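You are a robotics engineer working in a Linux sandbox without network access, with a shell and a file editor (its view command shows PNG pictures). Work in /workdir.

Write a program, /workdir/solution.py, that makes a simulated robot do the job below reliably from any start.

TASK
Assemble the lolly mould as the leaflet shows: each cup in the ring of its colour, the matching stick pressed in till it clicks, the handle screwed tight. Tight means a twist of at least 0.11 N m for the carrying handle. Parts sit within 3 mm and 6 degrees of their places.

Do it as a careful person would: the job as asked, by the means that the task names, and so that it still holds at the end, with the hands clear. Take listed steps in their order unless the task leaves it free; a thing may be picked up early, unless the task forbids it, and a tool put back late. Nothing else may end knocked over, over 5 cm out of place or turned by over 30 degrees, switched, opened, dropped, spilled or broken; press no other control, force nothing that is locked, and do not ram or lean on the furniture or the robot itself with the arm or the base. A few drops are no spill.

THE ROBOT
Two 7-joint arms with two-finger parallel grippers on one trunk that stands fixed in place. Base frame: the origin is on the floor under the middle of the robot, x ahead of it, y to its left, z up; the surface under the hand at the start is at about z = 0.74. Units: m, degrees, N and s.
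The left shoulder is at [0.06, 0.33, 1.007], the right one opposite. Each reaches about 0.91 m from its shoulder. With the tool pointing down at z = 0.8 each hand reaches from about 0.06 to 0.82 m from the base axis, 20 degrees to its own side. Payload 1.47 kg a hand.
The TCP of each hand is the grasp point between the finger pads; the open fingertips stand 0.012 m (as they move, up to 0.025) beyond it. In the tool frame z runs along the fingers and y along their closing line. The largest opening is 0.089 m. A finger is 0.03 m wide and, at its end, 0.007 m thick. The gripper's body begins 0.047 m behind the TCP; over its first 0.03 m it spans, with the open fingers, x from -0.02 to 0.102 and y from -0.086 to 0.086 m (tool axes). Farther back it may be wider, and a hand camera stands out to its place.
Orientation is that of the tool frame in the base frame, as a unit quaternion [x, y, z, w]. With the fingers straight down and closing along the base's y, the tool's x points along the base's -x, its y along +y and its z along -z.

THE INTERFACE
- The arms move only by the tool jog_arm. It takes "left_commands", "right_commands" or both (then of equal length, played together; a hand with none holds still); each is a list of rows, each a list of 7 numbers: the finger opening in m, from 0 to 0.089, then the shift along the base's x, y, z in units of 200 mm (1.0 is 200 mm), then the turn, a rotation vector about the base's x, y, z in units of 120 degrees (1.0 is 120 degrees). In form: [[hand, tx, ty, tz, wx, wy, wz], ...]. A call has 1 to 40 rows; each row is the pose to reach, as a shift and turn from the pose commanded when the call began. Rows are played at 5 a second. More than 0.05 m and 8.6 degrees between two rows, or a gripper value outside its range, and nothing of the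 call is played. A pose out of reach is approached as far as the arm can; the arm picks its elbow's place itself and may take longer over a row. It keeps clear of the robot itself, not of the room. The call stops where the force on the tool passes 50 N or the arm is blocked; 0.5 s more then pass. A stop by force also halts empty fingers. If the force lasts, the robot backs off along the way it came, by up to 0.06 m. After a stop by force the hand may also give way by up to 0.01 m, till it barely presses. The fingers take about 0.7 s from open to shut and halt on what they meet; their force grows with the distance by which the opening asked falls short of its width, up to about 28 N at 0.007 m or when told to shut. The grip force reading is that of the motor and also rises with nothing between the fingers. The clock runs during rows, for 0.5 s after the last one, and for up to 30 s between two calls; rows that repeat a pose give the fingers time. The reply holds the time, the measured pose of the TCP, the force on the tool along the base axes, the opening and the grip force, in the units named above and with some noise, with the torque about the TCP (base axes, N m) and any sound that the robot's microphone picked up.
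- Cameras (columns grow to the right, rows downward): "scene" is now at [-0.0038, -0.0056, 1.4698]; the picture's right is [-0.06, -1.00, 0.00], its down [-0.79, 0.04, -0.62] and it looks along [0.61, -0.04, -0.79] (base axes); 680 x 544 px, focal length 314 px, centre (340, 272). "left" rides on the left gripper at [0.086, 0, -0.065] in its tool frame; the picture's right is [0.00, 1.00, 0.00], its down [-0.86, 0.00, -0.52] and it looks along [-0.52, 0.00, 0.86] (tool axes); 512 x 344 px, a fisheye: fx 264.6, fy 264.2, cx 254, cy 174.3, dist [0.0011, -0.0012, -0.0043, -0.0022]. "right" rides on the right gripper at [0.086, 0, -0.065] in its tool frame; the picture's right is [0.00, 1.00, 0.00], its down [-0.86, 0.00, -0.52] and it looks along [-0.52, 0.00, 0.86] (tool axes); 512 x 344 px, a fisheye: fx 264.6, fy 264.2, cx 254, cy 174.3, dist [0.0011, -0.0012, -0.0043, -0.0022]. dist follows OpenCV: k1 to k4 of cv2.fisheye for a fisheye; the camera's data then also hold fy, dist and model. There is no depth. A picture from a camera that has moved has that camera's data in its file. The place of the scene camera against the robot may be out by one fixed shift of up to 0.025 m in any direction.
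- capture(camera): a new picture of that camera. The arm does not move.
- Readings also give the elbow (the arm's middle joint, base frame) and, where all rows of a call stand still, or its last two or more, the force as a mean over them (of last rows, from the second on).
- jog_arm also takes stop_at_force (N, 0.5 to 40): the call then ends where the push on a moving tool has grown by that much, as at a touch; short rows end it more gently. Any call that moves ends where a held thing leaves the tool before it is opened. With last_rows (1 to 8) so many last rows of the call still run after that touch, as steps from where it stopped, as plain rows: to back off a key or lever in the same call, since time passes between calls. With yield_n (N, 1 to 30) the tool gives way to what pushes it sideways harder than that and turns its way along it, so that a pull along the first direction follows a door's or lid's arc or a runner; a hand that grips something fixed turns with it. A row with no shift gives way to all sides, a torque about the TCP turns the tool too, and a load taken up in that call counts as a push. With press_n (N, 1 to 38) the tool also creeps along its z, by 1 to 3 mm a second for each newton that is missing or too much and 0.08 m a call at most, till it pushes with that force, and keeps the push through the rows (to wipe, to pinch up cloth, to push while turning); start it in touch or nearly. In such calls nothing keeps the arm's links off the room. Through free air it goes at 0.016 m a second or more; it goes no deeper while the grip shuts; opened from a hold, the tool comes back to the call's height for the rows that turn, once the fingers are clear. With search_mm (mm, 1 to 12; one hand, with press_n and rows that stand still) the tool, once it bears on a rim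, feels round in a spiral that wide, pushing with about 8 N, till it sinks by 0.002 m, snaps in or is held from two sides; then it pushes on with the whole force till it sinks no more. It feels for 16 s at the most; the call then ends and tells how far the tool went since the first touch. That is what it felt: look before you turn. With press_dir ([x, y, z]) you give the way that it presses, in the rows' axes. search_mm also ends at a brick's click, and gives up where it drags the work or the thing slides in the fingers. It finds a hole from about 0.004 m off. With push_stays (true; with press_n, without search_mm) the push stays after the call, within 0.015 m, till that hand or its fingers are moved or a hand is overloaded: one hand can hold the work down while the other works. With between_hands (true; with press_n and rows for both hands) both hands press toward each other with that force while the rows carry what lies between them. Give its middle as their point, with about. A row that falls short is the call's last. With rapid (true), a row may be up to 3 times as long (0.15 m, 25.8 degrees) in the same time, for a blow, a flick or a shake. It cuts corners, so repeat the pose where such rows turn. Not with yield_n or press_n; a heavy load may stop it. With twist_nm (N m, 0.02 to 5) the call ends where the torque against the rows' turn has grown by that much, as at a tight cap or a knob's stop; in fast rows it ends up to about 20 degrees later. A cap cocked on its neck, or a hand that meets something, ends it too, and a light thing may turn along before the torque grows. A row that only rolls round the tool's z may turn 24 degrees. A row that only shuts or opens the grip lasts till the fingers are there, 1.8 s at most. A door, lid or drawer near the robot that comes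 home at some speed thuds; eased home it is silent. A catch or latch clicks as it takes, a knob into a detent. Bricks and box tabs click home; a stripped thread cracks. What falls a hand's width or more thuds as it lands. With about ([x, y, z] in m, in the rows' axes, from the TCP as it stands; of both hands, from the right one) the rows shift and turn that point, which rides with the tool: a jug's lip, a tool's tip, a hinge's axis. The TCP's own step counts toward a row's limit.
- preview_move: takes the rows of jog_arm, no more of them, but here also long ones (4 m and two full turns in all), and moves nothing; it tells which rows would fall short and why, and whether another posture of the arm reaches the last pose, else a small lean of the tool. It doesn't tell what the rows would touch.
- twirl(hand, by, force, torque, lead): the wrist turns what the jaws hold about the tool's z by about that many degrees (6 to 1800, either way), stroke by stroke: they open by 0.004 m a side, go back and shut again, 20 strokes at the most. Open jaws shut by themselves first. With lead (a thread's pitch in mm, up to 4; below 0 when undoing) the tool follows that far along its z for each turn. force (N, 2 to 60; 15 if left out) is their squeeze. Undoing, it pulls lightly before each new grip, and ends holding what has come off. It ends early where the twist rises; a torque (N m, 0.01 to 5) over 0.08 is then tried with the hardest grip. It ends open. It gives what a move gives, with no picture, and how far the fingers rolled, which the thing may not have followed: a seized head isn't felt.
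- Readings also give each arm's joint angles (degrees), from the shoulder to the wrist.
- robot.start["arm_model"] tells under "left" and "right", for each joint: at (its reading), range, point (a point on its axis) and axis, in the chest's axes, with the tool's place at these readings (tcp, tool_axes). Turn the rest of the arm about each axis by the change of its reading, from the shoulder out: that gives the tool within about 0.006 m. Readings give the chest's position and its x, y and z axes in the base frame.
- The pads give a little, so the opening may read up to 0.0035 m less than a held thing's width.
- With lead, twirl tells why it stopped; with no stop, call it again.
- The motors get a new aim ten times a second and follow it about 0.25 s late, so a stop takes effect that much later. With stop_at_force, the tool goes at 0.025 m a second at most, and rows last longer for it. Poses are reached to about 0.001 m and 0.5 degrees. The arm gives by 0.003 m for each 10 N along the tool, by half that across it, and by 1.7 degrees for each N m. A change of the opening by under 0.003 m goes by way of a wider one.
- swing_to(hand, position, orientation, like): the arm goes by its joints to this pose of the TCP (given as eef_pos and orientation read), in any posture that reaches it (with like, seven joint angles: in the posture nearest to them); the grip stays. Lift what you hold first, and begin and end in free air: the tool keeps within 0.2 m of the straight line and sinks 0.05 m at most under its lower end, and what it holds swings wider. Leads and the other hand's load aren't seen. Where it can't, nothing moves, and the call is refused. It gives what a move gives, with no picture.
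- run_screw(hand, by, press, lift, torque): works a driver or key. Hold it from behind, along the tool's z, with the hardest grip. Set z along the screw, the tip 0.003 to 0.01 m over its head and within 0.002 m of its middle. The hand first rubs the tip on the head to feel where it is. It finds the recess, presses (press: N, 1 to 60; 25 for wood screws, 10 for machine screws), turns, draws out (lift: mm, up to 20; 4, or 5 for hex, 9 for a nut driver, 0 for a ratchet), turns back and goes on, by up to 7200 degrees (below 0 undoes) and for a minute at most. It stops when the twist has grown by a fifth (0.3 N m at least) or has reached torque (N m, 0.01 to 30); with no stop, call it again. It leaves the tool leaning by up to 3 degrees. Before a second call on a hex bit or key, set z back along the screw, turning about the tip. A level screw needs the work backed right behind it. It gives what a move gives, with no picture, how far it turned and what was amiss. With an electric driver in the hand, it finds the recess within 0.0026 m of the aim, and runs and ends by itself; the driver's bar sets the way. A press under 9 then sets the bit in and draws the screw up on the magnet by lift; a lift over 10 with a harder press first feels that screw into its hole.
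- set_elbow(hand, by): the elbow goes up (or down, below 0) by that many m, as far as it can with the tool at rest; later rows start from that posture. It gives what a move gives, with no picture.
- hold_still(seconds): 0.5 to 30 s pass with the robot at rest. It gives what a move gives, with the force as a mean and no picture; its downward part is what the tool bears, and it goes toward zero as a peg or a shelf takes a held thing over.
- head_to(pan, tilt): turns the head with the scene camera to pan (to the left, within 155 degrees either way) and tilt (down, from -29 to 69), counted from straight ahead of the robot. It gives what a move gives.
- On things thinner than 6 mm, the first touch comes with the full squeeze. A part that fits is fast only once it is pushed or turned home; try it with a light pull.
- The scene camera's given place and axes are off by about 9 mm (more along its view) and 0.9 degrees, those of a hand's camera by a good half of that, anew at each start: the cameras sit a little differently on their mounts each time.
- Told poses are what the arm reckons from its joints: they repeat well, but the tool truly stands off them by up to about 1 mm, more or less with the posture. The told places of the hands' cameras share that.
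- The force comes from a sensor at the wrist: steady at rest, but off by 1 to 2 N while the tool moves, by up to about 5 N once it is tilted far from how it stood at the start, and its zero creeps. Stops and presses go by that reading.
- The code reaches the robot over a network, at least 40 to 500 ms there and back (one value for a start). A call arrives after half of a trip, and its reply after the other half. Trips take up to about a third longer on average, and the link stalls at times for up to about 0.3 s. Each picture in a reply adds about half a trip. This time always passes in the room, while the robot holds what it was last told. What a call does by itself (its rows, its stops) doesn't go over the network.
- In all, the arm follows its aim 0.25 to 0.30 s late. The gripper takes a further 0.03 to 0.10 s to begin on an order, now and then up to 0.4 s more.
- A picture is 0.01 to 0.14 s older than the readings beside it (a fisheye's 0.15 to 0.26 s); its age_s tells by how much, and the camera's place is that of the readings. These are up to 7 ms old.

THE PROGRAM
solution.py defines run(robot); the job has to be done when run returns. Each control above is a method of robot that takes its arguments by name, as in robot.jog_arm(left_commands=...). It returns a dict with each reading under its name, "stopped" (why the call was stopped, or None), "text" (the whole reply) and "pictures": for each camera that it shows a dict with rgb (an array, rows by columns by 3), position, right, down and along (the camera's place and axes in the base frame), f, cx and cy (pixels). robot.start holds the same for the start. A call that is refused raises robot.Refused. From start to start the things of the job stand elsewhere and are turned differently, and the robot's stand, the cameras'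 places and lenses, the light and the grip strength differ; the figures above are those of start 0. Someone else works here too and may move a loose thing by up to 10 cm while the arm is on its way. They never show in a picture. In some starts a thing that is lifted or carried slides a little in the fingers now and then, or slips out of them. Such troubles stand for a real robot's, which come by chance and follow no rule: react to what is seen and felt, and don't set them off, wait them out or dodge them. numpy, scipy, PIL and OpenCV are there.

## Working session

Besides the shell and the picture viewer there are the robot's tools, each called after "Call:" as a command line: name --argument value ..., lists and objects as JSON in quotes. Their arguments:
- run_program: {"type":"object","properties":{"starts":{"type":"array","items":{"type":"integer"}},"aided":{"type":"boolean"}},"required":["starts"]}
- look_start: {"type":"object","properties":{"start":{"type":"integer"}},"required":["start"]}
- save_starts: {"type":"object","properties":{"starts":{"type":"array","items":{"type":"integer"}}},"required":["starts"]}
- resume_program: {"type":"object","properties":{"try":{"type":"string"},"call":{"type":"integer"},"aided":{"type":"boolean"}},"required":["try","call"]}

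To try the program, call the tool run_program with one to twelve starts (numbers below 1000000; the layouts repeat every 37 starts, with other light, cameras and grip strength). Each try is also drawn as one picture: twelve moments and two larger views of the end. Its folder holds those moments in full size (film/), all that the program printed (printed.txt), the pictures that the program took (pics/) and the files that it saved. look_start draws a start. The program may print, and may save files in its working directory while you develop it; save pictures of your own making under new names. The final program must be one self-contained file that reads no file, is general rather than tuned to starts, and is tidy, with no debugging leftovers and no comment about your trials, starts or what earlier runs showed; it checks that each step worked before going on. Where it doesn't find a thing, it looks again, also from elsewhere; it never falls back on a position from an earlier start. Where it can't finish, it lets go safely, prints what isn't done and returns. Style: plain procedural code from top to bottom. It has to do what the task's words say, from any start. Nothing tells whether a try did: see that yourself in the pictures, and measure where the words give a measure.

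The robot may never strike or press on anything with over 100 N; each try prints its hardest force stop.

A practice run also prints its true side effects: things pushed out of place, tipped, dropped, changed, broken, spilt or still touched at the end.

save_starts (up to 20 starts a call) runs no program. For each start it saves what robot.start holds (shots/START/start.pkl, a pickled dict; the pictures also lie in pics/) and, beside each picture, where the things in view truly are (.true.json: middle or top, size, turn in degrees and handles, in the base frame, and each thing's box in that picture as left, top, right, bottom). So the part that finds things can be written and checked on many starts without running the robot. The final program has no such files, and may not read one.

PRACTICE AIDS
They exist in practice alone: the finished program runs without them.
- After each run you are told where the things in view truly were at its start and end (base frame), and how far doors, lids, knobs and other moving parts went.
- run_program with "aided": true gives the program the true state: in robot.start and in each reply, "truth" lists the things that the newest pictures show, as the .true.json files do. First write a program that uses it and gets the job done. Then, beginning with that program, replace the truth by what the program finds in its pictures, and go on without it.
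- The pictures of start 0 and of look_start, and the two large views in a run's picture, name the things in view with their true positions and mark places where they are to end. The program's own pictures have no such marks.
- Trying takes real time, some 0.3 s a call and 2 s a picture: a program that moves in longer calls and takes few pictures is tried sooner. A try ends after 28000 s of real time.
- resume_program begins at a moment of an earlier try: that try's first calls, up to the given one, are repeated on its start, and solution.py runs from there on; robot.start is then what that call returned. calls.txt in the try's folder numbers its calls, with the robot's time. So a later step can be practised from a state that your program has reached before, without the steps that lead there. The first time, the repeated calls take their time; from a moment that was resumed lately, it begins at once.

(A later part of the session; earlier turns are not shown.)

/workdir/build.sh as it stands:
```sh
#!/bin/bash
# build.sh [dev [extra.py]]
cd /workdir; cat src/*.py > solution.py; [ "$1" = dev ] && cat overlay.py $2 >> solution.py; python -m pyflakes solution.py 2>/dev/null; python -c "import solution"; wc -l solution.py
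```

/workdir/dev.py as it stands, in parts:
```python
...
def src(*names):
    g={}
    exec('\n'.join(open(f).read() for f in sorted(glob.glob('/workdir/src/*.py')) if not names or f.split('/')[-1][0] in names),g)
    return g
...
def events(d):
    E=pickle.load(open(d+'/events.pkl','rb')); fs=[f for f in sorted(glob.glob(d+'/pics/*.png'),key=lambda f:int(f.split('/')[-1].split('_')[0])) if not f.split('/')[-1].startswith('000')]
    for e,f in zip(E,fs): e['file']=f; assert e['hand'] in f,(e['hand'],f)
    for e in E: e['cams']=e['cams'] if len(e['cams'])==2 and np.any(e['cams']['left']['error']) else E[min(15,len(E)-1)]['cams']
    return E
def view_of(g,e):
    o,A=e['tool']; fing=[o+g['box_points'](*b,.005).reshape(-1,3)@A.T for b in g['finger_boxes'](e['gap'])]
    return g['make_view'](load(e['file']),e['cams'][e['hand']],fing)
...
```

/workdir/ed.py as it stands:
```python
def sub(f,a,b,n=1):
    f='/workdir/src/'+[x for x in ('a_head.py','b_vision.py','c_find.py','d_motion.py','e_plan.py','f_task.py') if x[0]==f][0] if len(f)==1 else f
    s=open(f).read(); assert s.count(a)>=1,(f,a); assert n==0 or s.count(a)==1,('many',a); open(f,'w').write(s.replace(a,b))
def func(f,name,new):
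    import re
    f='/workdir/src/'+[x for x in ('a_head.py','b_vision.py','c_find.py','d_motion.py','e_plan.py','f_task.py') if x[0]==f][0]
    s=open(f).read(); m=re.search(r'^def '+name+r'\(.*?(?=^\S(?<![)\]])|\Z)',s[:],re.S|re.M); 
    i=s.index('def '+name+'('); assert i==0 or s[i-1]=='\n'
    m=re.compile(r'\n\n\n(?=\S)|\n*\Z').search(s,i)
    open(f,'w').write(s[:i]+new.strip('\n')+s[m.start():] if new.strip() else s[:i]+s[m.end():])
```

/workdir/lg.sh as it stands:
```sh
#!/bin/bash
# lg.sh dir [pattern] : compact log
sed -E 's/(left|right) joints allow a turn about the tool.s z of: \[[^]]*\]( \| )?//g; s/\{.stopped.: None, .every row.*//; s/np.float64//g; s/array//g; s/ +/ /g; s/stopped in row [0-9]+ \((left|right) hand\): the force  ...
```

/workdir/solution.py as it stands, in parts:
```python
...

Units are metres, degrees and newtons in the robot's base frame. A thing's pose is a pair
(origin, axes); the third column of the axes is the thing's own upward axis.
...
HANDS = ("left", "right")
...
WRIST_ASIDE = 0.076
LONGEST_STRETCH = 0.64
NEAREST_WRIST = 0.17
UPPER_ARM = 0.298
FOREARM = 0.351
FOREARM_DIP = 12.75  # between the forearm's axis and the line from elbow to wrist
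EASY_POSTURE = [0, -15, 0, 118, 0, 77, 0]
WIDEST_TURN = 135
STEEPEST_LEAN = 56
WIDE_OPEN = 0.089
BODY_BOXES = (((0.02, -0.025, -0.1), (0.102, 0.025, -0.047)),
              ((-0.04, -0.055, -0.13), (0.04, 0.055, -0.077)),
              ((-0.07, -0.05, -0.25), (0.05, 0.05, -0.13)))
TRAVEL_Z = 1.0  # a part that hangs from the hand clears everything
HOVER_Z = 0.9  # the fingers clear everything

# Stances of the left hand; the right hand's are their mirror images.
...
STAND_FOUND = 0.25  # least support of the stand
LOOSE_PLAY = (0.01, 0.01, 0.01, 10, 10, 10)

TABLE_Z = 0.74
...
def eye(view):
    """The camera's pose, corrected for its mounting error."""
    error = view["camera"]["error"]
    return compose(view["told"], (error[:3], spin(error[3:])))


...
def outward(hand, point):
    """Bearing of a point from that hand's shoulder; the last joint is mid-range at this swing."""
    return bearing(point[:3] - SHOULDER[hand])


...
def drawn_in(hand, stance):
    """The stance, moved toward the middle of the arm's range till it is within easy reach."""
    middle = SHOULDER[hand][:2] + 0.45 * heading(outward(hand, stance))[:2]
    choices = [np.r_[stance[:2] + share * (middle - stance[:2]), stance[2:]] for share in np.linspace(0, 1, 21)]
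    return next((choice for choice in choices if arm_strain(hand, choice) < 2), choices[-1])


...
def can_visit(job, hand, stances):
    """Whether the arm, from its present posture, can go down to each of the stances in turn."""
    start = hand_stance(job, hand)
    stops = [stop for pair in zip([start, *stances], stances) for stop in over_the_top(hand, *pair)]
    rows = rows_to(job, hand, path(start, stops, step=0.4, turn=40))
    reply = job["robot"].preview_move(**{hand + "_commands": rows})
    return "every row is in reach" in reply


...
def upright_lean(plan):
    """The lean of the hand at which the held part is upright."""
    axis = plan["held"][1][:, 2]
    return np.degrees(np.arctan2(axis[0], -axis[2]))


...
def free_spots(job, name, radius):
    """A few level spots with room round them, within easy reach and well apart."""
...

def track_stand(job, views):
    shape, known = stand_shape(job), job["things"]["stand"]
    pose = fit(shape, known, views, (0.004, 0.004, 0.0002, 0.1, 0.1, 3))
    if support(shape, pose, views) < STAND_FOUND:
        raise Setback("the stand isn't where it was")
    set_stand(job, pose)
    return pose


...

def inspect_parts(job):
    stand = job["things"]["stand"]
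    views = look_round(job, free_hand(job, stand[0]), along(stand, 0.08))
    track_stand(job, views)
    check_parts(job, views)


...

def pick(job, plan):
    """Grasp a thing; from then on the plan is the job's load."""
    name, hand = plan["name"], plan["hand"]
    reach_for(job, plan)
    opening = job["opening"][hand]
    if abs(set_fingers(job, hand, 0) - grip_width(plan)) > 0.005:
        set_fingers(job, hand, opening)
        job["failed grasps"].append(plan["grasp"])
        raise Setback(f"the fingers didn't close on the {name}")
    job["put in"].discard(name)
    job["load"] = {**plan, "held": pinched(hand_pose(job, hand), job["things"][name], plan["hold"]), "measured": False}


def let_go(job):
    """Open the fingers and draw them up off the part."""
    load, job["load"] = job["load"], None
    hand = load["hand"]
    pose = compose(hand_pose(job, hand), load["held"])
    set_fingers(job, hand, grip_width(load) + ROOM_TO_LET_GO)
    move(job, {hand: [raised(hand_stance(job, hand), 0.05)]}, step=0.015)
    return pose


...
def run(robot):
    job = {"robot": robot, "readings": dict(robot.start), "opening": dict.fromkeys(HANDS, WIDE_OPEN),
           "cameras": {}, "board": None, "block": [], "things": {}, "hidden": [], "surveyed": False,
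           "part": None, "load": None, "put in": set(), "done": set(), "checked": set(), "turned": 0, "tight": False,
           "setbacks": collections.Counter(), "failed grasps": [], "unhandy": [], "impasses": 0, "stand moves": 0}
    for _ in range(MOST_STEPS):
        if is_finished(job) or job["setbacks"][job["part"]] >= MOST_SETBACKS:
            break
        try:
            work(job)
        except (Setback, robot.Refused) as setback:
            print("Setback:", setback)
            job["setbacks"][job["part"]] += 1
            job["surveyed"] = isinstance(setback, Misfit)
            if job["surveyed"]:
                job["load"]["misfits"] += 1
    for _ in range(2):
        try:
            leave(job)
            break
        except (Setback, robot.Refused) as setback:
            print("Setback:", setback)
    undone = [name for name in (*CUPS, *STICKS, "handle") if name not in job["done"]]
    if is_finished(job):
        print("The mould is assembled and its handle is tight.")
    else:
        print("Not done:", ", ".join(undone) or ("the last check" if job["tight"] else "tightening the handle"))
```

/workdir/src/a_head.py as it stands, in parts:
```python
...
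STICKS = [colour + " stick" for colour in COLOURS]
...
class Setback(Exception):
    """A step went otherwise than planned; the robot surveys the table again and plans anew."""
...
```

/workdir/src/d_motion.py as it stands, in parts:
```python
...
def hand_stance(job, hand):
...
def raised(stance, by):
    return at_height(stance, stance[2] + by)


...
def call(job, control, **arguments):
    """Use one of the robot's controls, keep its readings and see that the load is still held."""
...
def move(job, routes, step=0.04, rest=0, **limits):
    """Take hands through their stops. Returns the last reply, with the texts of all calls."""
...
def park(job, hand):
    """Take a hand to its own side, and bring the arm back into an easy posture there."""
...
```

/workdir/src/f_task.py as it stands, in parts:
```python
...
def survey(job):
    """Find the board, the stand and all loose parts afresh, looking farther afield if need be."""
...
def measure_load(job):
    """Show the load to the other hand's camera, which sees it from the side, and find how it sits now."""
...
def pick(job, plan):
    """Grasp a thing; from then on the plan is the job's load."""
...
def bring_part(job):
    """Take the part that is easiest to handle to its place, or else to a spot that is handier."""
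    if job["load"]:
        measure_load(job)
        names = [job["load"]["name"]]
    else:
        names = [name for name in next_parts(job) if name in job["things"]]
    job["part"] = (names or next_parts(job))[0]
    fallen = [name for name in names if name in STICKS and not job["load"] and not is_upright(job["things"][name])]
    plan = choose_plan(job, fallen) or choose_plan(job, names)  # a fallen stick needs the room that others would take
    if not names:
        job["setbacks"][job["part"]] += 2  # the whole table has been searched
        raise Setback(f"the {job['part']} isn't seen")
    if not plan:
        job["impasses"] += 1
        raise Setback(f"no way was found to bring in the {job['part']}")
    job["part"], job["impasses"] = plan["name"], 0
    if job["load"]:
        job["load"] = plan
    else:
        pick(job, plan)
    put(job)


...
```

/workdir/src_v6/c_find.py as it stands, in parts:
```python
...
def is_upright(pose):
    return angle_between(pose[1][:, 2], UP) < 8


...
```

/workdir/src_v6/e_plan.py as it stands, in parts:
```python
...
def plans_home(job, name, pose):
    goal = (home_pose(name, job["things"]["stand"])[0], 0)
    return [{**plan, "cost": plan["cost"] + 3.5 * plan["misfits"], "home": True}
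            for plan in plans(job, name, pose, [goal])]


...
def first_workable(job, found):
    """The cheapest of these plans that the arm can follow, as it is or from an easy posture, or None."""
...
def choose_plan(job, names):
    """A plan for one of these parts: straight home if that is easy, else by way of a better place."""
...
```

```bash
cd /workdir && python - <<'E'
from ed import *
sub('f','''    fallen = [name for name in names if name in STICKS and not job["load"] and not is_upright(job["things"][name])]
    plan = choose_plan(job, fallen) or choose_plan(job, names)  # a fallen stick needs the room that others would take
    if not names:
        job["setbacks"][job["part"]] += 2  # the whole table has been searched
        raise Setback(f"the {job['part']} isn't seen")
''','''    if not names:
        job["setbacks"][job["part"]] += 2  # the whole table has been searched, so this weighs more
        raise Setback(f"the {job['part']} isn't seen")
    fallen = [name for name in names if name in STICKS and not job["load"] and not is_upright(job["things"][name])]
    plan = choose_plan(job, fallen) or choose_plan(job, names)  # a fallen stick needs the room that others would take
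''')
E
cat > s1.py <<'E'
import sys; from dev import *
g=src()
for d in sys.argv[1:]:
    E=events(d); idx=[i for i,e in enumerate(E) if len(e['done'])==13][1:4]
    V=[view_of(g,E[i]) for i in idx]; job={'things':dict(E[idx[-1]]['things']),'done':set(E[idx[-1]]['done'])}
    st=g['track_stand'](job,V); out=[]
    for off in ((0,0,0),(0,0,-.004),(0,0,-.006),(.004,0,0)):
        j={'things':{'stand':(st[0]+off,st[1])},'done':job['done']}
        out.append(''.join('T' if g['is_seated'](j,n,V) else '.' for n in g['STICKS']))
    print(d,out,flush=True)
E
python s1.py runs/019_start{79,85,75,76,81,91,92}
```

```text
runs/019_start79 ['TTTTTT', '.T.T..', '...T..', '...T..']
runs/019_start85 ['TTTTTT', '.....T', '.....T', '.....T']
runs/019_start75 ['TTTTTT', 'TT..TT', '......', '......']
runs/019_start76 ['TTTTTT', 'T.TT..', '......', '......']
runs/019_start81 ['TTTTTT', '..T...', '......', '.....T']
runs/019_start91 ['TTTTTT', 'T.TT.T', '...T..', '......']
runs/019_start92 ['TTTTTT', 'T.T...', 'T.....', '......']
```

```bash
cd /workdir && cat > x2.py <<'E'
import os
_S=int(os.getcwd().split('start')[-1]) if 'start' in os.getcwd() else 0
_bp=bring_part; _n=[0]
def bring_part(job):
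    _n[0]+=1
    if job['load']: return _bp(job)
    if _n[0]>1: job['setbacks'][job['part']]=99; return
    name='green cup' if _S==0 else 'green stick'
    plan=choose_plan(job,[name]) if _S==0 else first_workable(job,[p for p in plans_home(job,name,job['things'][name]) if p['hand']=='right'])
    job['part']=name; pick(job,plan); h=plan['hand']
    move(job,{h:[raised(hand_stance(job,h),0.06)]},step=0.015)
    measure_load(job); park(job,h); print('waiting',hand_stance(job,h).round(3),job['readings'][h+'_joint angles'])
    call(job,job['robot'].set_elbow,hand=h,by=-0.3); print('low',job['readings'][h+'_joint angles'])
    park(job,h); print('again',hand_stance(job,h).round(3),job['readings'][h+'_joint angles'])
    survey(job); print('surveyed'); job['setbacks'][job['part']]=99
E
./build.sh dev x2.py
```

```text
1871 solution.py
```

Call:
run_program --starts '[0,3]' --aided true

```text
start 0: the program ran to its end; ended at 227 s after 81 calls; force stops 0; side effects: none; picture: runs/020_start0/film.png
truly, at the start (base frame, m): lolly stand middle [0.637, -0.02, 0.787], turned -100.0 degrees; red lolly cup middle [0.486, 0.247, 0.789], turned -132.0 degrees; orange lolly cup middle [0.427, 0.001, 0.78], turned -90.0 degrees; yellow lolly cup middle [0.8, -0.044, 0.788], turned 45.0 degrees; green lolly cup middle [0.773, 0.293, 0.789], turned 101.0 degrees; blue lolly cup middle [0.592, 0.134, 0.788], turned -69.0 degrees; purple lolly cup middle [0.769, 0.184, 0.789], turned 110.0 degrees; red lolly stick middle [0.671, -0.223, 0.81], turned -90.0 degrees; orange lolly stick middle [0.551, -0.287, 0.81], turned -90.0 degrees; yellow lolly stick middle [0.551, -0.223, 0.81], turned -90.0 degrees; green lolly stick middle [0.611, -0.287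, 0.81], turned -90.0 degrees; blue lolly stick middle [0.611, -0.223, 0.81], turned -90.0 degrees; purple lolly stick middle [0.671, -0.287, 0.81], turned -90.0 degrees; carrying handle middle [0.459, -0.133, 0.794], turned -175.0 degrees; drying block middle [0.636, -0.255, 0.779], turned -90.0 degrees; white backdrop board middle [0.641, -0.03, 0.744], turned -90.0 degrees
truly, at the end (base frame, m): lolly stand middle [0.637, -0.02, 0.787], turned -100.0 degrees; red lolly cup middle [0.486, 0.247, 0.789], turned -132.0 degrees; orange lolly cup middle [0.427, 0.001, 0.78], turned -90.0 degrees; yellow lolly cup middle [0.8, -0.044, 0.788], turned 45.0 degrees; green lolly cup middle [0.382, 0.127, 0.756], turned 164.0 degrees; blue lolly cup middle [0.592, 0.134, 0.789], turned -69.0 degrees; purple lolly cup middle [0.769, 0.184, 0.789], turned 110.0 degrees; red lolly stick middle [0.671, -0.223, 0.81], turned -90.0 degrees; orange lolly stick middle [0.551, -0.287, 0.81], turned -90.0 degrees; yellow lolly stick middle [0.551, -0.223, 0.81], turned -90.0 degrees; green lolly stick middle [0.611, -0.287, 0.81], turned -90.0 degrees; blue lolly stick middle [0.611, -0.223, 0.81], turned -90.0 degrees; purple lolly stick middle [0.671, -0.287, 0.81], turned -90.0 degrees; carrying handle middle [0.459, -0.133, 0.794], turned -175.0 degrees; tea towel middle [0.583, 0.446, 0.76], its own corners [[0.703, 0.467, 0.741], [0.576, 0.521, 0.741], [0.516, 0.379, 0.741], [0.544, 0.336, 0.74]], 22% lying open
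waiting [ 0.521  0.399  1.05  10.098  0.124] [18.6, -3.1, -26.3, 106.4, -1.5, 76.3, 2.8]
low [108.0, -72.9, -59.0, 100.3, -65.4, 115.6, 48.9]
again [ 0.52   0.4    1.051  9.756 -0.228] [3.8, -2.7, -12.2, 106.1, -0.6, 76.7, 1.5]
surveyed
Not done: red cup, orange cup, yellow cup, green cup, blue cup, purple cup, red stick, orange stick, yellow stick, green stick, blue stick, purple stick, handle

start 3: the program ran to its end; ended at 214 s after 79 calls; force stops 0; side effects: none; picture: runs/020_start3/film.png
truly, at the start (base frame, m): lolly stand middle [0.547, 0.032, 0.786], turned -43.0 degrees; red lolly cup middle [0.767, -0.038, 0.788], turned -6.0 degrees; orange lolly cup middle [0.531, 0.282, 0.788], turned 87.0 degrees; yellow lolly cup middle [0.614, 0.226, 0.788], turned 96.0 degrees; green lolly cup middle [0.525, 0.208, 0.788], turned 110.0 degrees; blue lolly cup middle [0.791, 0.021, 0.788], turned -33.0 degrees; purple lolly cup middle [0.733, 0.105, 0.788], turned 104.0 degrees; red lolly stick middle [0.669, -0.152, 0.81], turned -90.0 degrees; orange lolly stick middle [0.549, -0.215, 0.81], turned -90.0 degrees; yellow lolly stick middle [0.549, -0.151, 0.81], turned -90.0 degrees; green lolly stick middle [0.609, -0.216, 0.81], turned -90.0 degrees; blue lolly stick middle [0.609, -0.152, 0.81], turned -90.0 degrees; purple lolly stick middle [0.669, -0.216, 0.81], turned -90.0 degrees; carrying handle middle [0.56, -0.311, 0.802], turned -1.0 degrees; white backdrop board middle [0.641, 0.041, 0.744], turned -90.0 degrees
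truly, at the end (base frame, m): lolly stand middle [0.547, 0.032, 0.786], turned -43.0 degrees; red lolly cup middle [0.767, -0.038, 0.788], turned -6.0 degrees; orange lolly cup middle [0.531, 0.282, 0.788], turned 87.0 degrees; yellow lolly cup middle [0.614, 0.226, 0.788], turned 96.0 degrees; green lolly cup middle [0.525, 0.208, 0.788], turned 110.0 degrees; blue lolly cup middle [0.791, 0.021, 0.788], turned -33.0 degrees; purple lolly cup middle [0.733, 0.105, 0.788], turned 104.0 degrees; red lolly stick middle [0.669, -0.152, 0.81], turned -90.0 degrees; orange lolly stick middle [0.549, -0.215, 0.81], turned -90.0 degrees; yellow lolly stick middle [0.549, -0.151, 0.81], turned -90.0 degrees; green lolly stick middle [0.291, -0.022, 0.762], turned -90.0 degrees; blue lolly stick middle [0.609, -0.152, 0.81], turned -90.0 degrees; purple lolly stick middle [0.669, -0.216, 0.81], turned -90.0 degrees; carrying handle middle [0.56, -0.311, 0.802], turned -1.0 degrees; tea towel middle [0.585, 0.547, 0.762], its own corners [[0.703, 0.567, 0.741], [0.576, 0.621, 0.741], [0.518, 0.48, 0.741], [0.544, 0.436, 0.741]], 22% lying open
waiting [ 0.52  -0.4    1.05  -9.984  0.02 ] [-18.1, -2.7, 9.3, 106.3, 0.3, 76.5, 1.1]
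low [-117.2, -59.2, 66.9, 101.5, 54.1, 103.2, -39.4]
again [  0.52   -0.4     1.049 -10.098  -0.114] [-0.8, -2.8, -7.7, 106.5, -0.4, 76.3, 1.7]
surveyed
Not done: red cup, orange cup, yellow cup, green cup, blue cup, purple cup, red stick, orange stick, yellow stick, green stick, blue stick, purple stick, handle
```

```bash
cd /workdir; for s in 0 3; do ./lg.sh runs/020_start$s "LOAD|SETBACK|REFUSED|out of reach|STAND|stopped" 230 | head -12; done; python - <<'E'
from dev import *
g=src(); ims=[]
for d in ('runs/020_start0','runs/020_start3'):
    E=events(d); i=[k for k,e in enumerate(E) if e['load']][0]
    for e in E[i:i+2]: ims.append(cv2.imread(e['file']))
cv2.imwrite('v/a.png',np.vstack([np.hstack(ims[:2]),np.hstack(ims[2:])]))
E
```

```text
STAND sup 0.74
LOAD 2 green cup like 0.48 0.54 prior [0.4806 0.0305 0.9773] tilt 24.0 ERR [-1.4 -0.5 -0.7] ttilt 24
 #48 t134 set_e l n0 {'by': -0.3} p[0.5207, 0.3978, 1.0494] F[-0.1, -0.4, 0.0] T0.01 g0.036 e1.12 j[108, -73, -59, 100, -65, 116, 49] left hand out of reach, approached as far as the arm can: row 1
STAND sup 0.74
 #80 t224 set_e r n0 {'by': 0.3} p[0.6501, -0.45, 1.0494] F[-0.1, 0.1, -0.1] T0.02 g0.0888 e1.24 j[-33, 30, 33, 68, -16, 87, 7] right hand out of reach, approached as far as the arm can: row 1
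STAND sup 0.74
LOAD 2 green stick like 0.88 0.88 prior [ 0.5007 -0.0303 0.9834] tilt 0.3 ERR [-0.3 -0.3 0.4] ttilt 1
 #45 t120 set_e r n0 {'by': -0.3} p[0.5201, -0.3999, 1.0499] F[0.1, 0.3, -0.1] T-0.01 g0.0148 e1.18 j[-117, -59, 67, 102, 54, 103, -39] right hand out of reach, approached as far as the arm can: row 1
STAND sup 0.75
```

View /workdir/v/a.png

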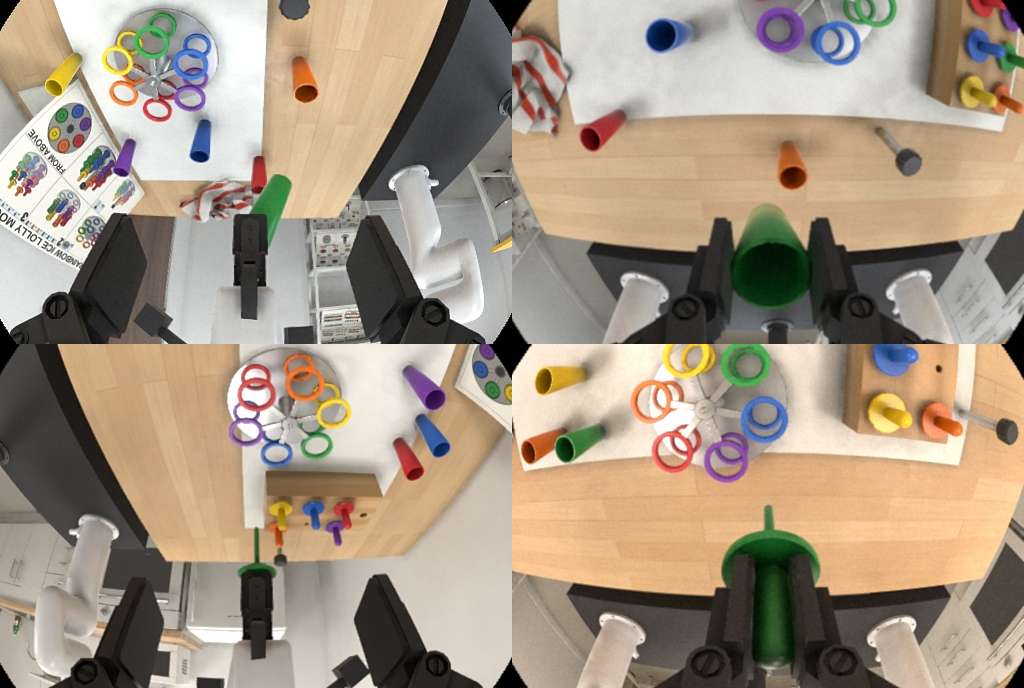

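```bash
cd /workdir && cat > ch14.py <<'E'
from ed import *
sub('f','''        start = hand_stance(job, hand)
        spot = [*free_spots(job, job["load"]["name"], 0.03), start][0]
        stance = drawn_in(hand, np.r_[spot[:2], TRAVEL_Z, start[3:]])
''','''        start = hand_stance(job, hand)
        spot = [*free_spots(job, job["load"]["name"], 0.03), start][0]
        lean = np.clip(upright_lean(job["load"]), -36, 36)
        stance = drawn_in(hand, np.r_[spot[:2], TRAVEL_Z, outward(hand, spot), lean])
''')
sub('a','''Units are metres,''','''The hands' cameras survey the table, and outline models of the parts are fitted to their pictures.
Each part is then grasped, carried and felt into its place, and the result is checked by eye.
After a setback, such as a part that slips or has been moved, the table is surveyed again.

Units are metres,''')
sub('a','''checked by eye.''','''checked in pictures.''')
sub('f','''    job = {"robot": robot, "readings": dict(robot.start), "opening": dict.fromkeys(HANDS, WIDE_OPEN),
           "cameras": {}, "board": None, "block": [], "things": {}, "hidden": [], "surveyed": False,
           "part": None, "load": None, "put in": set(), "done": set(), "checked": set(), "turned": 0, "tight": False,
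           "setbacks": collections.Counter(), "failed grasps": [], "unhandy": [], "impasses": 0, "stand moves": 0}
''','''    job = {
        "robot": robot, "readings": dict(robot.start), "opening": dict.fromkeys(HANDS, WIDE_OPEN),
        # What has been seen.
        "cameras": {}, "board": None, "block": [], "things": {}, "hidden": [], "surveyed": False,
        # How far the work has come.
        "part": None, "load": None, "put in": set(), "done": set(), "checked": set(), "turned": 0, "tight": False,
        # What has gone wrong, so that it isn't repeated.
        "setbacks": collections.Counter(), "failed grasps": [], "unhandy": [], "impasses": 0, "stand moves": 0,
    }
''')
sub('a','''LONGEST_STRETCH = 0.64
NEAREST_WRIST = 0.17
''','''LONGEST_STRETCH = 0.64  # from the shoulder to the wrist
NEAREST_WRIST = 0.17
''')
sub('a','''EASY_POSTURE = [0, -15, 0, 118, 0, 77, 0]
''','''EASY_POSTURE = [0, -15, 0, 118, 0, 77, 0]  # joint angles
''')
sub('a','''BODY_BOXES = (((0.02''','''# Boxes round the gripper's body and camera, in the tool's frame.
BODY_BOXES = (((0.02''')
sub('a','''WIDE_OPEN = 0.089
# Boxes''','''WIDE_OPEN = 0.089
TRAVEL_Z = 1.0  # a part that hangs from the hand clears everything
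HOVER_Z = 0.9  # the fingers clear everything

# Boxes''')
sub('a','''(0.05, 0.05, -0.13)))
TRAVEL_Z = 1.0  # a part that hangs from the hand clears everything
HOVER_Z = 0.9  # the fingers clear everything
''','''(0.05, 0.05, -0.13)))
''')
sub('a','''LOOSE_PLAY = (0.01, 0.01, 0.01, 10, 10, 10)
''','''LOOSE_PLAY = (0.01, 0.01, 0.01, 10, 10, 10)  # how far a rough pose may be out
''')
sub('f','''def pick(job, plan):''','''def pick(job, plan):''')
sub('f','''def track_stand(job, views):
''','''def track_stand(job, views):
    """Where the stand is now; it has to be near the place where it was last seen."""
''')
sub('f','''def inspect_parts(job):
''','''def inspect_parts(job):
    """Look round the mould and check all that has been put in."""
''')
sub('f','''def let_go(job):
    """Open the fingers and draw them up off the part."""''','''def let_go(job):
    """Open the fingers and draw them up off the part. Returns the pose in which it was left."""''')
E
python ch14.py && ./build.sh && awk 'length>120' solution.py; grep -n -i -E "start [0-9]|trial|debug|todo|run 0|earlier" solution.py; sed -n 1,50p solution.py; cp solution.py final_v1.py; rm -rf src_v7; cp -r src src_v7
```

```text
1793 solution.py
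"""Assemble the lolly mould: cups into their rings, sticks into their cups, handle onto its stud.

The hands' cameras survey the table, and outline models of the parts are fitted to their pictures.
Each part is then grasped, carried and felt into its place, and the result is checked in pictures.
After a setback, such as a part that slips or has been moved, the table is surveyed again.

Units are metres, degrees and newtons in the robot's base frame. A thing's pose is a pair
(origin, axes); the third column of the axes is the thing's own upward axis.
"""
import collections
import functools

import cv2
import numpy as np
from scipy import ndimage
from scipy.spatial import ConvexHull
from scipy.spatial.transform import Rotation

HANDS = ("left", "right")
COLOURS = ("red", "orange", "yellow", "green", "blue", "purple")  # clockwise round the stand
UP = np.array([0.0, 0.0, 1.0])

SHOULDER = {"left": np.array([0.06, 0.33, 1.007]), "right": np.array([0.06, -0.33, 1.007])}
WRIST_BACK = 0.247  # from the TCP to the wrist's bend, along the tool
WRIST_ASIDE = 0.076
LONGEST_STRETCH = 0.64  # from the shoulder to the wrist
NEAREST_WRIST = 0.17
UPPER_ARM = 0.298
FOREARM = 0.351
FOREARM_DIP = 12.75  # between the forearm's axis and the line from elbow to wrist
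EASY_POSTURE = [0, -15, 0, 118, 0, 77, 0]  # joint angles
WIDEST_TURN = 135
STEEPEST_LEAN = 56
WIDE_OPEN = 0.089
TRAVEL_Z = 1.0  # a part that hangs from the hand clears everything
HOVER_Z = 0.9  # the fingers clear everything

# Boxes round the gripper's body and camera, in the tool's frame.
BODY_BOXES = (((0.02, -0.025, -0.1), (0.102, 0.025, -0.047)),
              ((-0.04, -0.055, -0.13), (0.04, 0.055, -0.077)),
              ((-0.07, -0.05, -0.25), (0.05, 0.05, -0.13)))

# Stances of the left hand; the right hand's are their mirror images.
PARKED = (0.33, 0.6, 1.05, 45, 0)
WAITING = (0.52, 0.4, 1.05, 10, 0)  # parked with a load, which stays well over the table
STRETCHED = (0.65, 0.45, 1.05, 10, 0)
SHOWING = (0.5, 0.03, 1.02, 0, 0)  # it shows its load to the other hand
WATCHING = (0.5, 0.13, 1.08, 90, -25)  # it looks at the other hand's load

# Hue, half-width of the hue band and least saturation of each plastic after white balance.
```

Call:
run_program --starts '[25,26,27,28,29,30]'

```text
start 25: the program ran to its end; ended at 893 s after 382 calls; force stops 0; side effects: none; picture: runs/021_start25/film.png
truly, at the start (base frame, m): lolly stand middle [0.615, -0.123, 0.786], turned 8.0 degrees; red lolly cup middle [0.576, 0.093, 0.788], turned 111.0 degrees; orange lolly cup middle [0.769, 0.015, 0.788], turned -113.0 degrees; yellow lolly cup middle [0.845, -0.121, 0.755], turned -80.0 degrees; green lolly cup middle [0.535, 0.204, 0.788], turned -117.0 degrees; blue lolly cup middle [0.402, 0.237, 0.78], turned 131.0 degrees; purple lolly cup middle [0.74, 0.179, 0.788], turned -132.0 degrees; red lolly stick middle [0.661, -0.29, 0.81], turned -90.0 degrees; orange lolly stick middle [0.54, -0.353, 0.81], turned -90.0 degrees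; yellow lolly stick middle [0.541, -0.289, 0.81], turned -90.0 degrees; green lolly stick middle [0.6, -0.353, 0.81], turned -90.0 degrees; blue lolly stick middle [0.601, -0.289, 0.81], turned -90.0 degrees; purple lolly stick middle [0.66, -0.354, 0.81], turned -90.0 degrees; carrying handle middle [0.816, -0.305, 0.794], turned 134.0 degrees; white backdrop board middle [0.632, -0.097, 0.744], turned -90.0 degrees; drying block middle [0.625, -0.322, 0.779], turned -90.0 degrees
truly, at the end (base frame, m): lolly stand middle [0.615, -0.123, 0.786], turned 8.0 degrees; red lolly cup middle [0.556, -0.13, 0.796], turned 110.0 degrees; orange lolly cup middle [0.578, -0.075, 0.796], turned -156.0 degrees; yellow lolly cup middle [0.638, -0.067, 0.796], turned 129.0 degrees; green lolly cup middle [0.674, -0.115, 0.796], turned -116.0 degrees; blue lolly cup middle [0.652, -0.17, 0.796], turned 133.0 degrees; purple lolly cup middle [0.592, -0.178, 0.796], turned -103.0 degrees; red lolly stick middle [0.556, -0.13, 0.831], turned -88.0 degrees; orange lolly stick middle [0.578, -0.075, 0.831], turned -91.0 degrees; yellow lolly stick middle [0.638, -0.067, 0.831], turned -86.0 degrees; green lolly stick middle [0.674, -0.115, 0.831], turned -84.0 degrees; blue lolly stick middle [0.652, -0.17, 0.831], turned -94.0 degrees; purple lolly stick middle [0.592, -0.178, 0.831], turned -87.0 degrees; carrying handle middle [0.615, -0.123, 0.869], turned 126.0 degrees; tea towel middle [0.585, 0.397, 0.762], its own corners [[0.703, 0.417, 0.741], [0.576, 0.471, 0.741], [0.518, 0.33, 0.741], [0.544, 0.287, 0.741]], 22% lying open
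Setback: no way was found to bring in the yellow cup
The mould is assembled and its handle is tight.

start 26: the program ran to its end; ended at 931 s after 344 calls; force stops 0; side effects: none; picture: runs/021_start26/film.png
truly, at the start (base frame, m): lolly stand middle [0.488, -0.105, 0.787], turned -50.0 degrees; red lolly cup middle [0.435, 0.088, 0.78], turned 145.0 degrees; orange lolly cup middle [0.711, -0.036, 0.788], turned -152.0 degrees; yellow lolly cup middle [0.834, -0.17, 0.78], turned 132.0 degrees; green lolly cup middle [0.505, 0.173, 0.789], turned -153.0 degrees; blue lolly cup middle [0.637, 0.135, 0.789], turned 18.0 degrees; purple lolly cup middle [0.676, 0.022, 0.788], turned 170.0 degrees; red lolly stick middle [0.671, -0.273, 0.81], turned -90.0 degrees; orange lolly stick middle [0.551, -0.337, 0.81], turned -90.0 degrees; yellow lolly stick middle [0.551, -0.273, 0.81], turned -90.0 degrees; green lolly stick middle [0.611, -0.337, 0.81], turned -90.0 degrees; blue lolly stick middle [0.611, -0.273, 0.81], turned -90.0 degrees; purple lolly stick middle [0.671, -0.337, 0.81], turned -90.0 degrees; carrying handle middle [0.563, -0.393, 0.802], turned 133.0 degrees; white backdrop board middle [0.641, -0.08, 0.744], turned -90.0 degrees; drying block middle [0.636, -0.305, 0.779], turned -90.0 degrees
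truly, at the end (base frame, m): lolly stand middle [0.552, -0.106, 0.787], turned -49.0 degrees; red lolly cup middle [0.513, -0.062, 0.796], turned 142.0 degrees; orange lolly cup middle [0.572, -0.05, 0.797], turned -149.0 degrees; yellow lolly cup middle [0.611, -0.095, 0.796], turned -157.0 degrees; green lolly cup middle [0.592, -0.151, 0.796], turned -154.0 degrees; blue lolly cup middle [0.533, -0.163, 0.796], turned 21.0 degrees; purple lolly cup middle [0.494, -0.118, 0.796], turned 136.0 degrees; red lolly stick middle [0.513, -0.062, 0.832], turned -94.0 degrees; orange lolly stick middle [0.572, -0.05, 0.832], turned -61.0 degrees; yellow lolly stick middle [0.611, -0.095, 0.832], turned -89.0 degrees; green lolly stick middle [0.592, -0.151, 0.831], turned -86.0 degrees; blue lolly stick middle [0.533, -0.163, 0.831], turned -92.0 degrees; purple lolly stick middle [0.494, -0.118, 0.832], turned -94.0 degrees; carrying handle middle [0.552, -0.107, 0.87], turned 137.0 degrees; tea towel middle [0.583, 0.396, 0.76], its own corners [[0.703, 0.416, 0.741], [0.576, 0.471, 0.741], [0.516, 0.329, 0.741], [0.544, 0.286, 0.74]], 22% lying open
The mould is assembled and its handle is tight.

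start 27: the program ran to its end; ended at 1430 s after 531 calls; force stops 0; side effects: none; picture: runs/021_start27/film.png
truly, at the start (base frame, m): lolly stand middle [0.462, 0.056, 0.786], turned 3.0 degrees; red lolly cup middle [0.538, 0.266, 0.789], turned 25.0 degrees; orange lolly cup middle [0.75, 0.199, 0.788], turned 135.0 degrees; yellow lolly cup middle [0.663, 0.151, 0.788], turned 164.0 degrees; green lolly cup middle [0.756, 0.304, 0.789], turned 100.0 degrees; blue lolly cup middle [0.763, 0.395, 0.789], turned 15.0 degrees; purple lolly cup middle [0.852, 0.038, 0.78], turned -2.0 degrees; red lolly stick middle [0.667, -0.128, 0.81], turned -90.0 degrees; orange lolly stick middle [0.548, -0.193, 0.81], turned -89.0 degrees; yellow lolly stick middle [0.547, -0.129, 0.81], turned -90.0 degrees; green lolly stick middle [0.608, -0.193, 0.81], turned -90.0 degrees; blue lolly stick middle [0.607, -0.129, 0.81], turned -90.0 degrees; purple lolly stick middle [0.668, -0.192, 0.81], turned -90.0 degrees; carrying handle middle [0.754, 0.017, 0.802], turned -19.0 degrees; drying block middle [0.633, -0.16, 0.779], turned -90.0 degrees; tea towel middle [0.585, 0.547, 0.761], its own corners [[0.703, 0.567, 0.741], [0.576, 0.621, 0.741], [0.517, 0.48, 0.741], [0.544, 0.437, 0.74]], 22% lying open
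truly, at the end (base frame, m): lolly stand middle [0.367, 0.053, 0.778], turned -3.0 degrees; red lolly cup middle [0.307, 0.056, 0.788], turned 27.0 degrees; orange lolly cup middle [0.34, 0.106, 0.788], turned 164.0 degrees; yellow lolly cup middle [0.4, 0.103, 0.788], turned 168.0 degrees; green lolly cup middle [0.427, 0.049, 0.788], turned 19.0 degrees; blue lolly cup middle [0.394, -0.001, 0.788], turned -77.0 degrees; purple lolly cup middle [0.334, 0.002, 0.788], turned 57.0 degrees; red lolly stick middle [0.307, 0.056, 0.823], turned -98.0 degrees; orange lolly stick middle [0.34, 0.106, 0.823], turned -95.0 degrees; yellow lolly stick middle [0.4, 0.103, 0.823], turned -91.0 degrees; green lolly stick middle [0.427, 0.049, 0.823], turned -90.0 degrees; blue lolly stick middle [0.394, -0.001, 0.823], turned -68.0 degrees; purple lolly stick middle [0.334, 0.002, 0.823], turned -100.0 degrees; carrying handle middle [0.367, 0.053, 0.861], turned -6.0 degrees; tea towel middle [0.584, 0.547, 0.761], its own corners [[0.703, 0.567, 0.741], [0.576, 0.621, 0.741], [0.517, 0.48, 0.741], [0.544, 0.437, 0.74]], 22% lying open
Setback: no way was found to bring in the purple cup
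Setback: no way was found to bring in the purple cup
Setback: the fingers met something on their way to the purple cup
Setback: no way was found to bring in the purple cup
Setback: no way was found to bring in the purple cup
The mould is assembled and its handle is tight.

start 28: the program ran to its end; ended at 1070 s after 446 calls; force stops 0; side effects: none; picture: runs/021_start28/film.png
truly, at the start (base frame, m): lolly stand middle [0.638, -0.01, 0.786], turned 107.0 degrees; red lolly cup middle [0.845, -0.085, 0.755], turned -100.0 degrees; orange lolly cup middle [0.474, 0.063, 0.788], turned 80.0 degrees; yellow lolly cup middle [0.553, 0.252, 0.788], turned 172.0 degrees; green lolly cup middle [0.486, 0.277, 0.788], turned -84.0 degrees; blue lolly cup middle [0.417, -0.093, 0.756], turned -82.0 degrees; purple lolly cup middle [0.661, 0.142, 0.788], turned 18.0 degrees; red lolly stick middle [0.654, -0.237, 0.81], turned -91.0 degrees; orange lolly stick middle [0.533, -0.3, 0.81], turned -91.0 degrees; yellow lolly stick middle [0.534, -0.236, 0.81], turned -91.0 degrees; green lolly stick middle [0.593, -0.301, 0.81], turned -91.0 degrees; blue lolly stick middle [0.594, -0.237, 0.81], turned -91.0 degrees; purple lolly stick middle [0.653, -0.301, 0.81], turned -91.0 degrees; carrying handle middle [0.597, -0.171, 0.802], turned 140.0 degrees; drying block middle [0.618, -0.269, 0.779], turned -91.0 degrees; white backdrop board middle [0.626, -0.044, 0.744], turned -91.0 degrees
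truly, at the end (base frame, m): lolly stand middle [0.638, -0.01, 0.786], turned 106.0 degrees; red lolly cup middle [0.655, -0.067, 0.796], turned 38.0 degrees; orange lolly cup middle [0.597, -0.053, 0.796], turned 28.0 degrees; yellow lolly cup middle [0.58, 0.004, 0.796], turned 177.0 degrees; green lolly cup middle [0.621, 0.048, 0.796], turned -89.0 degrees; blue lolly cup middle [0.679, 0.033, 0.796], turned -102.0 degrees; purple lolly cup middle [0.697, -0.024, 0.796], turned 35.0 degrees; red lolly stick middle [0.655, -0.067, 0.831], turned -91.0 degrees; orange lolly stick middle [0.597, -0.053, 0.831], turned -83.0 degrees; yellow lolly stick middle [0.58, 0.004, 0.831], turned -86.0 degrees; green lolly stick middle [0.621, 0.048, 0.831], turned -90.0 degrees; blue lolly stick middle [0.679, 0.033, 0.831], turned -130.0 degrees; purple lolly stick middle [0.697, -0.024, 0.831], turned -81.0 degrees; carrying handle middle [0.638, -0.01, 0.869], turned 139.0 degrees; tea towel middle [0.585, 0.447, 0.762], its own corners [[0.703, 0.467, 0.741], [0.576, 0.521, 0.741], [0.518, 0.38, 0.741], [0.543, 0.34, 0.742]], 22% lying open
Setback: the orange cup slipped out of the fingers
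The mould is assembled and its handle is tight.

start 29: the program ran to its end; ended at 803 s after 298 calls; force stops 0; side effects: none; picture: runs/021_start29/film.png
truly, at the start (base frame, m): lolly stand middle [0.566, -0.087, 0.787], turned -146.0 degrees; red lolly cup middle [0.838, -0.104, 0.78], turned -75.0 degrees; orange lolly cup middle [0.765, -0.037, 0.788], turned -76.0 degrees; yellow lolly cup middle [0.608, 0.167, 0.789], turned -58.0 degrees; green lolly cup middle [0.777, 0.154, 0.789], turned -124.0 degrees; blue lolly cup middle [0.76, 0.25, 0.789], turned 174.0 degrees; purple lolly cup middle [0.671, 0.179, 0.789], turned -170.0 degrees; red lolly stick middle [0.671, -0.273, 0.81], turned -90.0 degrees; orange lolly stick middle [0.551, -0.337, 0.81], turned -90.0 degrees; yellow lolly stick middle [0.551, -0.273, 0.81], turned -90.0 degrees; green lolly stick middle [0.611, -0.337, 0.81], turned -90.0 degrees; blue lolly stick middle [0.611, -0.273, 0.81], turned -90.0 degrees; purple lolly stick middle [0.671, -0.337, 0.81], turned -90.0 degrees; carrying handle middle [0.642, -0.427, 0.802], turned -80.0 degrees; white backdrop board middle [0.641, -0.08, 0.744], turned -90.0 degrees; tea towel middle [0.585, 0.397, 0.761], its own corners [[0.703, 0.417, 0.741], [0.576, 0.471, 0.741], [0.517, 0.329, 0.741], [0.544, 0.286, 0.74]], 22% lying open
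truly, at the end (base frame, m): lolly stand middle [0.566, -0.087, 0.787], turned -146.0 degrees; red lolly cup middle [0.617, -0.053, 0.796], turned -140.0 degrees; orange lolly cup middle [0.62, -0.113, 0.796], turned -33.0 degrees; yellow lolly cup middle [0.571, -0.146, 0.796], turned -57.0 degrees; green lolly cup middle [0.517, -0.12, 0.796], turned -141.0 degrees; blue lolly cup middle [0.513, -0.059, 0.796], turned -176.0 degrees; purple lolly cup middle [0.563, -0.026, 0.797], turned -172.0 degrees; red lolly stick middle [0.617, -0.053, 0.832], turned -85.0 degrees; orange lolly stick middle [0.62, -0.113, 0.832], turned -83.0 degrees; yellow lolly stick middle [0.571, -0.146, 0.831], turned -98.0 degrees; green lolly stick middle [0.517, -0.12, 0.832], turned -94.0 degrees; blue lolly stick middle [0.513, -0.06, 0.832], turned -95.0 degrees; purple lolly stick middle [0.563, -0.026, 0.832], turned -88.0 degrees; carrying handle middle [0.566, -0.087, 0.87], turned -74.0 degrees; tea towel middle [0.582, 0.396, 0.76], its own corners [[0.703, 0.416, 0.741], [0.576, 0.471, 0.741], [0.514, 0.328, 0.741], [0.544, 0.286, 0.74]], 23% lying open
Setback: the red cup may have slid in the fingers
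The mould is assembled and its handle is tight.

start 30: the program ran to its end; ended at 1140 s after 488 calls; force stops 0; side effects: none; picture: runs/021_start30/film.png
truly, at the start (base frame, m): lolly stand middle [0.681, -0.041, 0.787], turned -90.0 degrees; red lolly cup middle [0.808, 0.171, 0.789], turned 94.0 degrees; orange lolly cup middle [0.706, 0.209, 0.789], turned -43.0 degrees; yellow lolly cup middle [0.89, -0.099, 0.756], turned -96.0 degrees; green lolly cup middle [0.537, 0.08, 0.788], turned -29.0 degrees; blue lolly cup middle [0.467, -0.096, 0.78], turned -34.0 degrees; purple lolly cup middle [0.456, 0.223, 0.756], turned 81.0 degrees; red lolly stick middle [0.711, -0.234, 0.81], turned -90.0 degrees; orange lolly stick middle [0.591, -0.298, 0.81], turned -90.0 degrees; yellow lolly stick middle [0.591, -0.234, 0.81], turned -90.0 degrees; green lolly stick middle [0.651, -0.298, 0.81], turned -90.0 degrees; blue lolly stick middle [0.651, -0.234, 0.81], turned -90.0 degrees; purple lolly stick middle [0.711, -0.298, 0.81], turned -90.0 degrees; carrying handle middle [0.825, 0.013, 0.802], turned -56.0 degrees; drying block middle [0.676, -0.266, 0.779], turned -90.0 degrees; white backdrop board middle [0.681, -0.041, 0.744], turned -90.0 degrees
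truly, at the end (base frame, m): lolly stand middle [0.664, -0.052, 0.787], turned -89.0 degrees; red lolly cup middle [0.663, 0.009, 0.796], turned 94.0 degrees; orange lolly cup middle [0.716, -0.021, 0.796], turned -31.0 degrees; yellow lolly cup middle [0.717, -0.08, 0.796], turned 70.0 degrees; green lolly cup middle [0.666, -0.111, 0.796], turned -35.0 degrees; blue lolly cup middle [0.614, -0.083, 0.796], turned -40.0 degrees; purple lolly cup middle [0.612, -0.022, 0.796], turned 79.0 degrees; red lolly stick middle [0.663, 0.009, 0.832], turned -84.0 degrees; orange lolly stick middle [0.716, -0.021, 0.832], turned -98.0 degrees; yellow lolly stick middle [0.717, -0.08, 0.831], turned -83.0 degrees; green lolly stick middle [0.666, -0.111, 0.831], turned -88.0 degrees; blue lolly stick middle [0.614, -0.083, 0.831], turned -95.0 degrees; purple lolly stick middle [0.612, -0.022, 0.832], turned -93.0 degrees; carrying handle middle [0.664, -0.052, 0.87], turned -35.0 degrees; tea towel middle [0.633, 0.446, 0.76], its own corners [[0.753, 0.467, 0.741], [0.625, 0.521, 0.741], [0.565, 0.379, 0.741], [0.594, 0.337, 0.74]], 22% lying open
Setback: no way was found to bring in the yellow cup
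Setback: the yellow stick may have slid in the fingers
The mould is assembled and its handle is tight.
```

View /workdir/runs/021_start27/film.png

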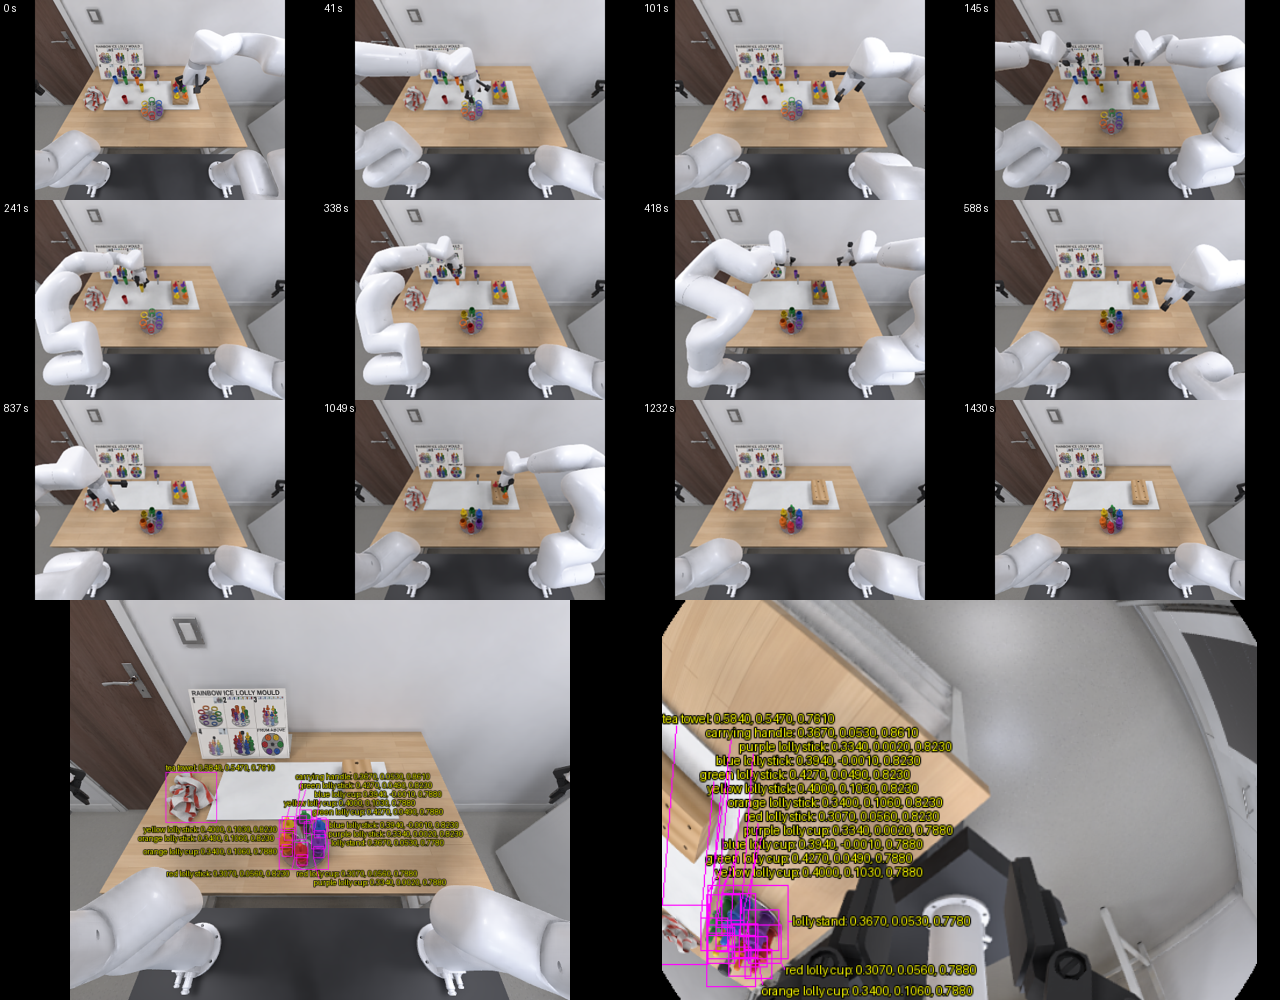

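```bash
cd /workdir; ls runs/021_start27; for s in 25 26 27 28 29 30; do grep -i twirl runs/021_start$s/calls.txt | cut -c1-220 | tail -3; done; for d in runs/019_start{76,79,81,85,92,75,91}; do ./lg.sh $d twirl 420 | tail -1 | sed -E 's/p\[.*\] T/T/; s/e1.*j\[[^]]*\]//' ; done
```

```text
calls.txt
film
film.png
pics
printed.txt
solution.py
372 764.5 s twirl
373 824.0 s twirl
374 874.9 s twirl
333 797.0 s twirl
334 857.7 s twirl
335 909.4 s twirl
519 1304.3 s twirl
520 1364.5 s twirl
521 1400.7 s twirl
436 956.0 s twirl
437 1017.8 s twirl
438 1052.7 s twirl
288 682.1 s twirl
289 744.3 s twirl
290 781.4 s twirl
478 1026.9 s twirl
479 1087.9 s twirl
480 1122.6 s twirl
 #321 t866 twirl l n0 {'by': 900, 'force': 20, 'torque': 0.22, 'lead': 1} T0.0 g0.0431  fingers rolled: 369.0 | strokes: 5 | stopped: the twist at the wrist rose to the torque asked for
 #330 t926 twirl r n0 {'by': 900, 'force': 20, 'torque': 0.22, 'lead': 1} T-0.01 g0.0436  fingers rolled: 343.0 | strokes: 5 | stopped: the twist at the wrist rose to the torque asked for
 #471 t1267 twirl r n0 {'by': 900, 'force': 20, 'torque': 0.22, 'lead': 1} T0.01 g0.0432  fingers rolled: 343.0 | strokes: 5 | stopped: the twist at the wrist rose to the torque asked for
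 #388 t1040 twirl l n0 {'by': 900, 'force': 20, 'torque': 0.22, 'lead': 1} T-0.01 g0.0435  fingers rolled: 358.0 | strokes: 5 | stopped: the twist at the wrist rose to the torque asked for
 #483 t1137 twirl r n0 {'by': 900, 'force': 20, 'torque': 0.22, 'lead': 1} T-0.03 g0.0441  fingers rolled: 343.0 | strokes: 5 | stopped: the twist at the wrist rose to the torque asked for
 #436 t1205 twirl l n0 {'by': 900, 'force': 20, 'torque': 0.22, 'lead': 1} T0.0 g0.0437  fingers rolled: 353.0 | strokes: 5 | stopped: the twist at the wrist rose to the torque asked for
 #450 t1074 twirl l n0 {'by': 900, 'force': 20, 'torque': 0.22, 'lead': 1} T0.01 g0.0428  fingers rolled: 320.0 | strokes: 4 | stopped: the twist at the wrist rose to the torque asked for
```

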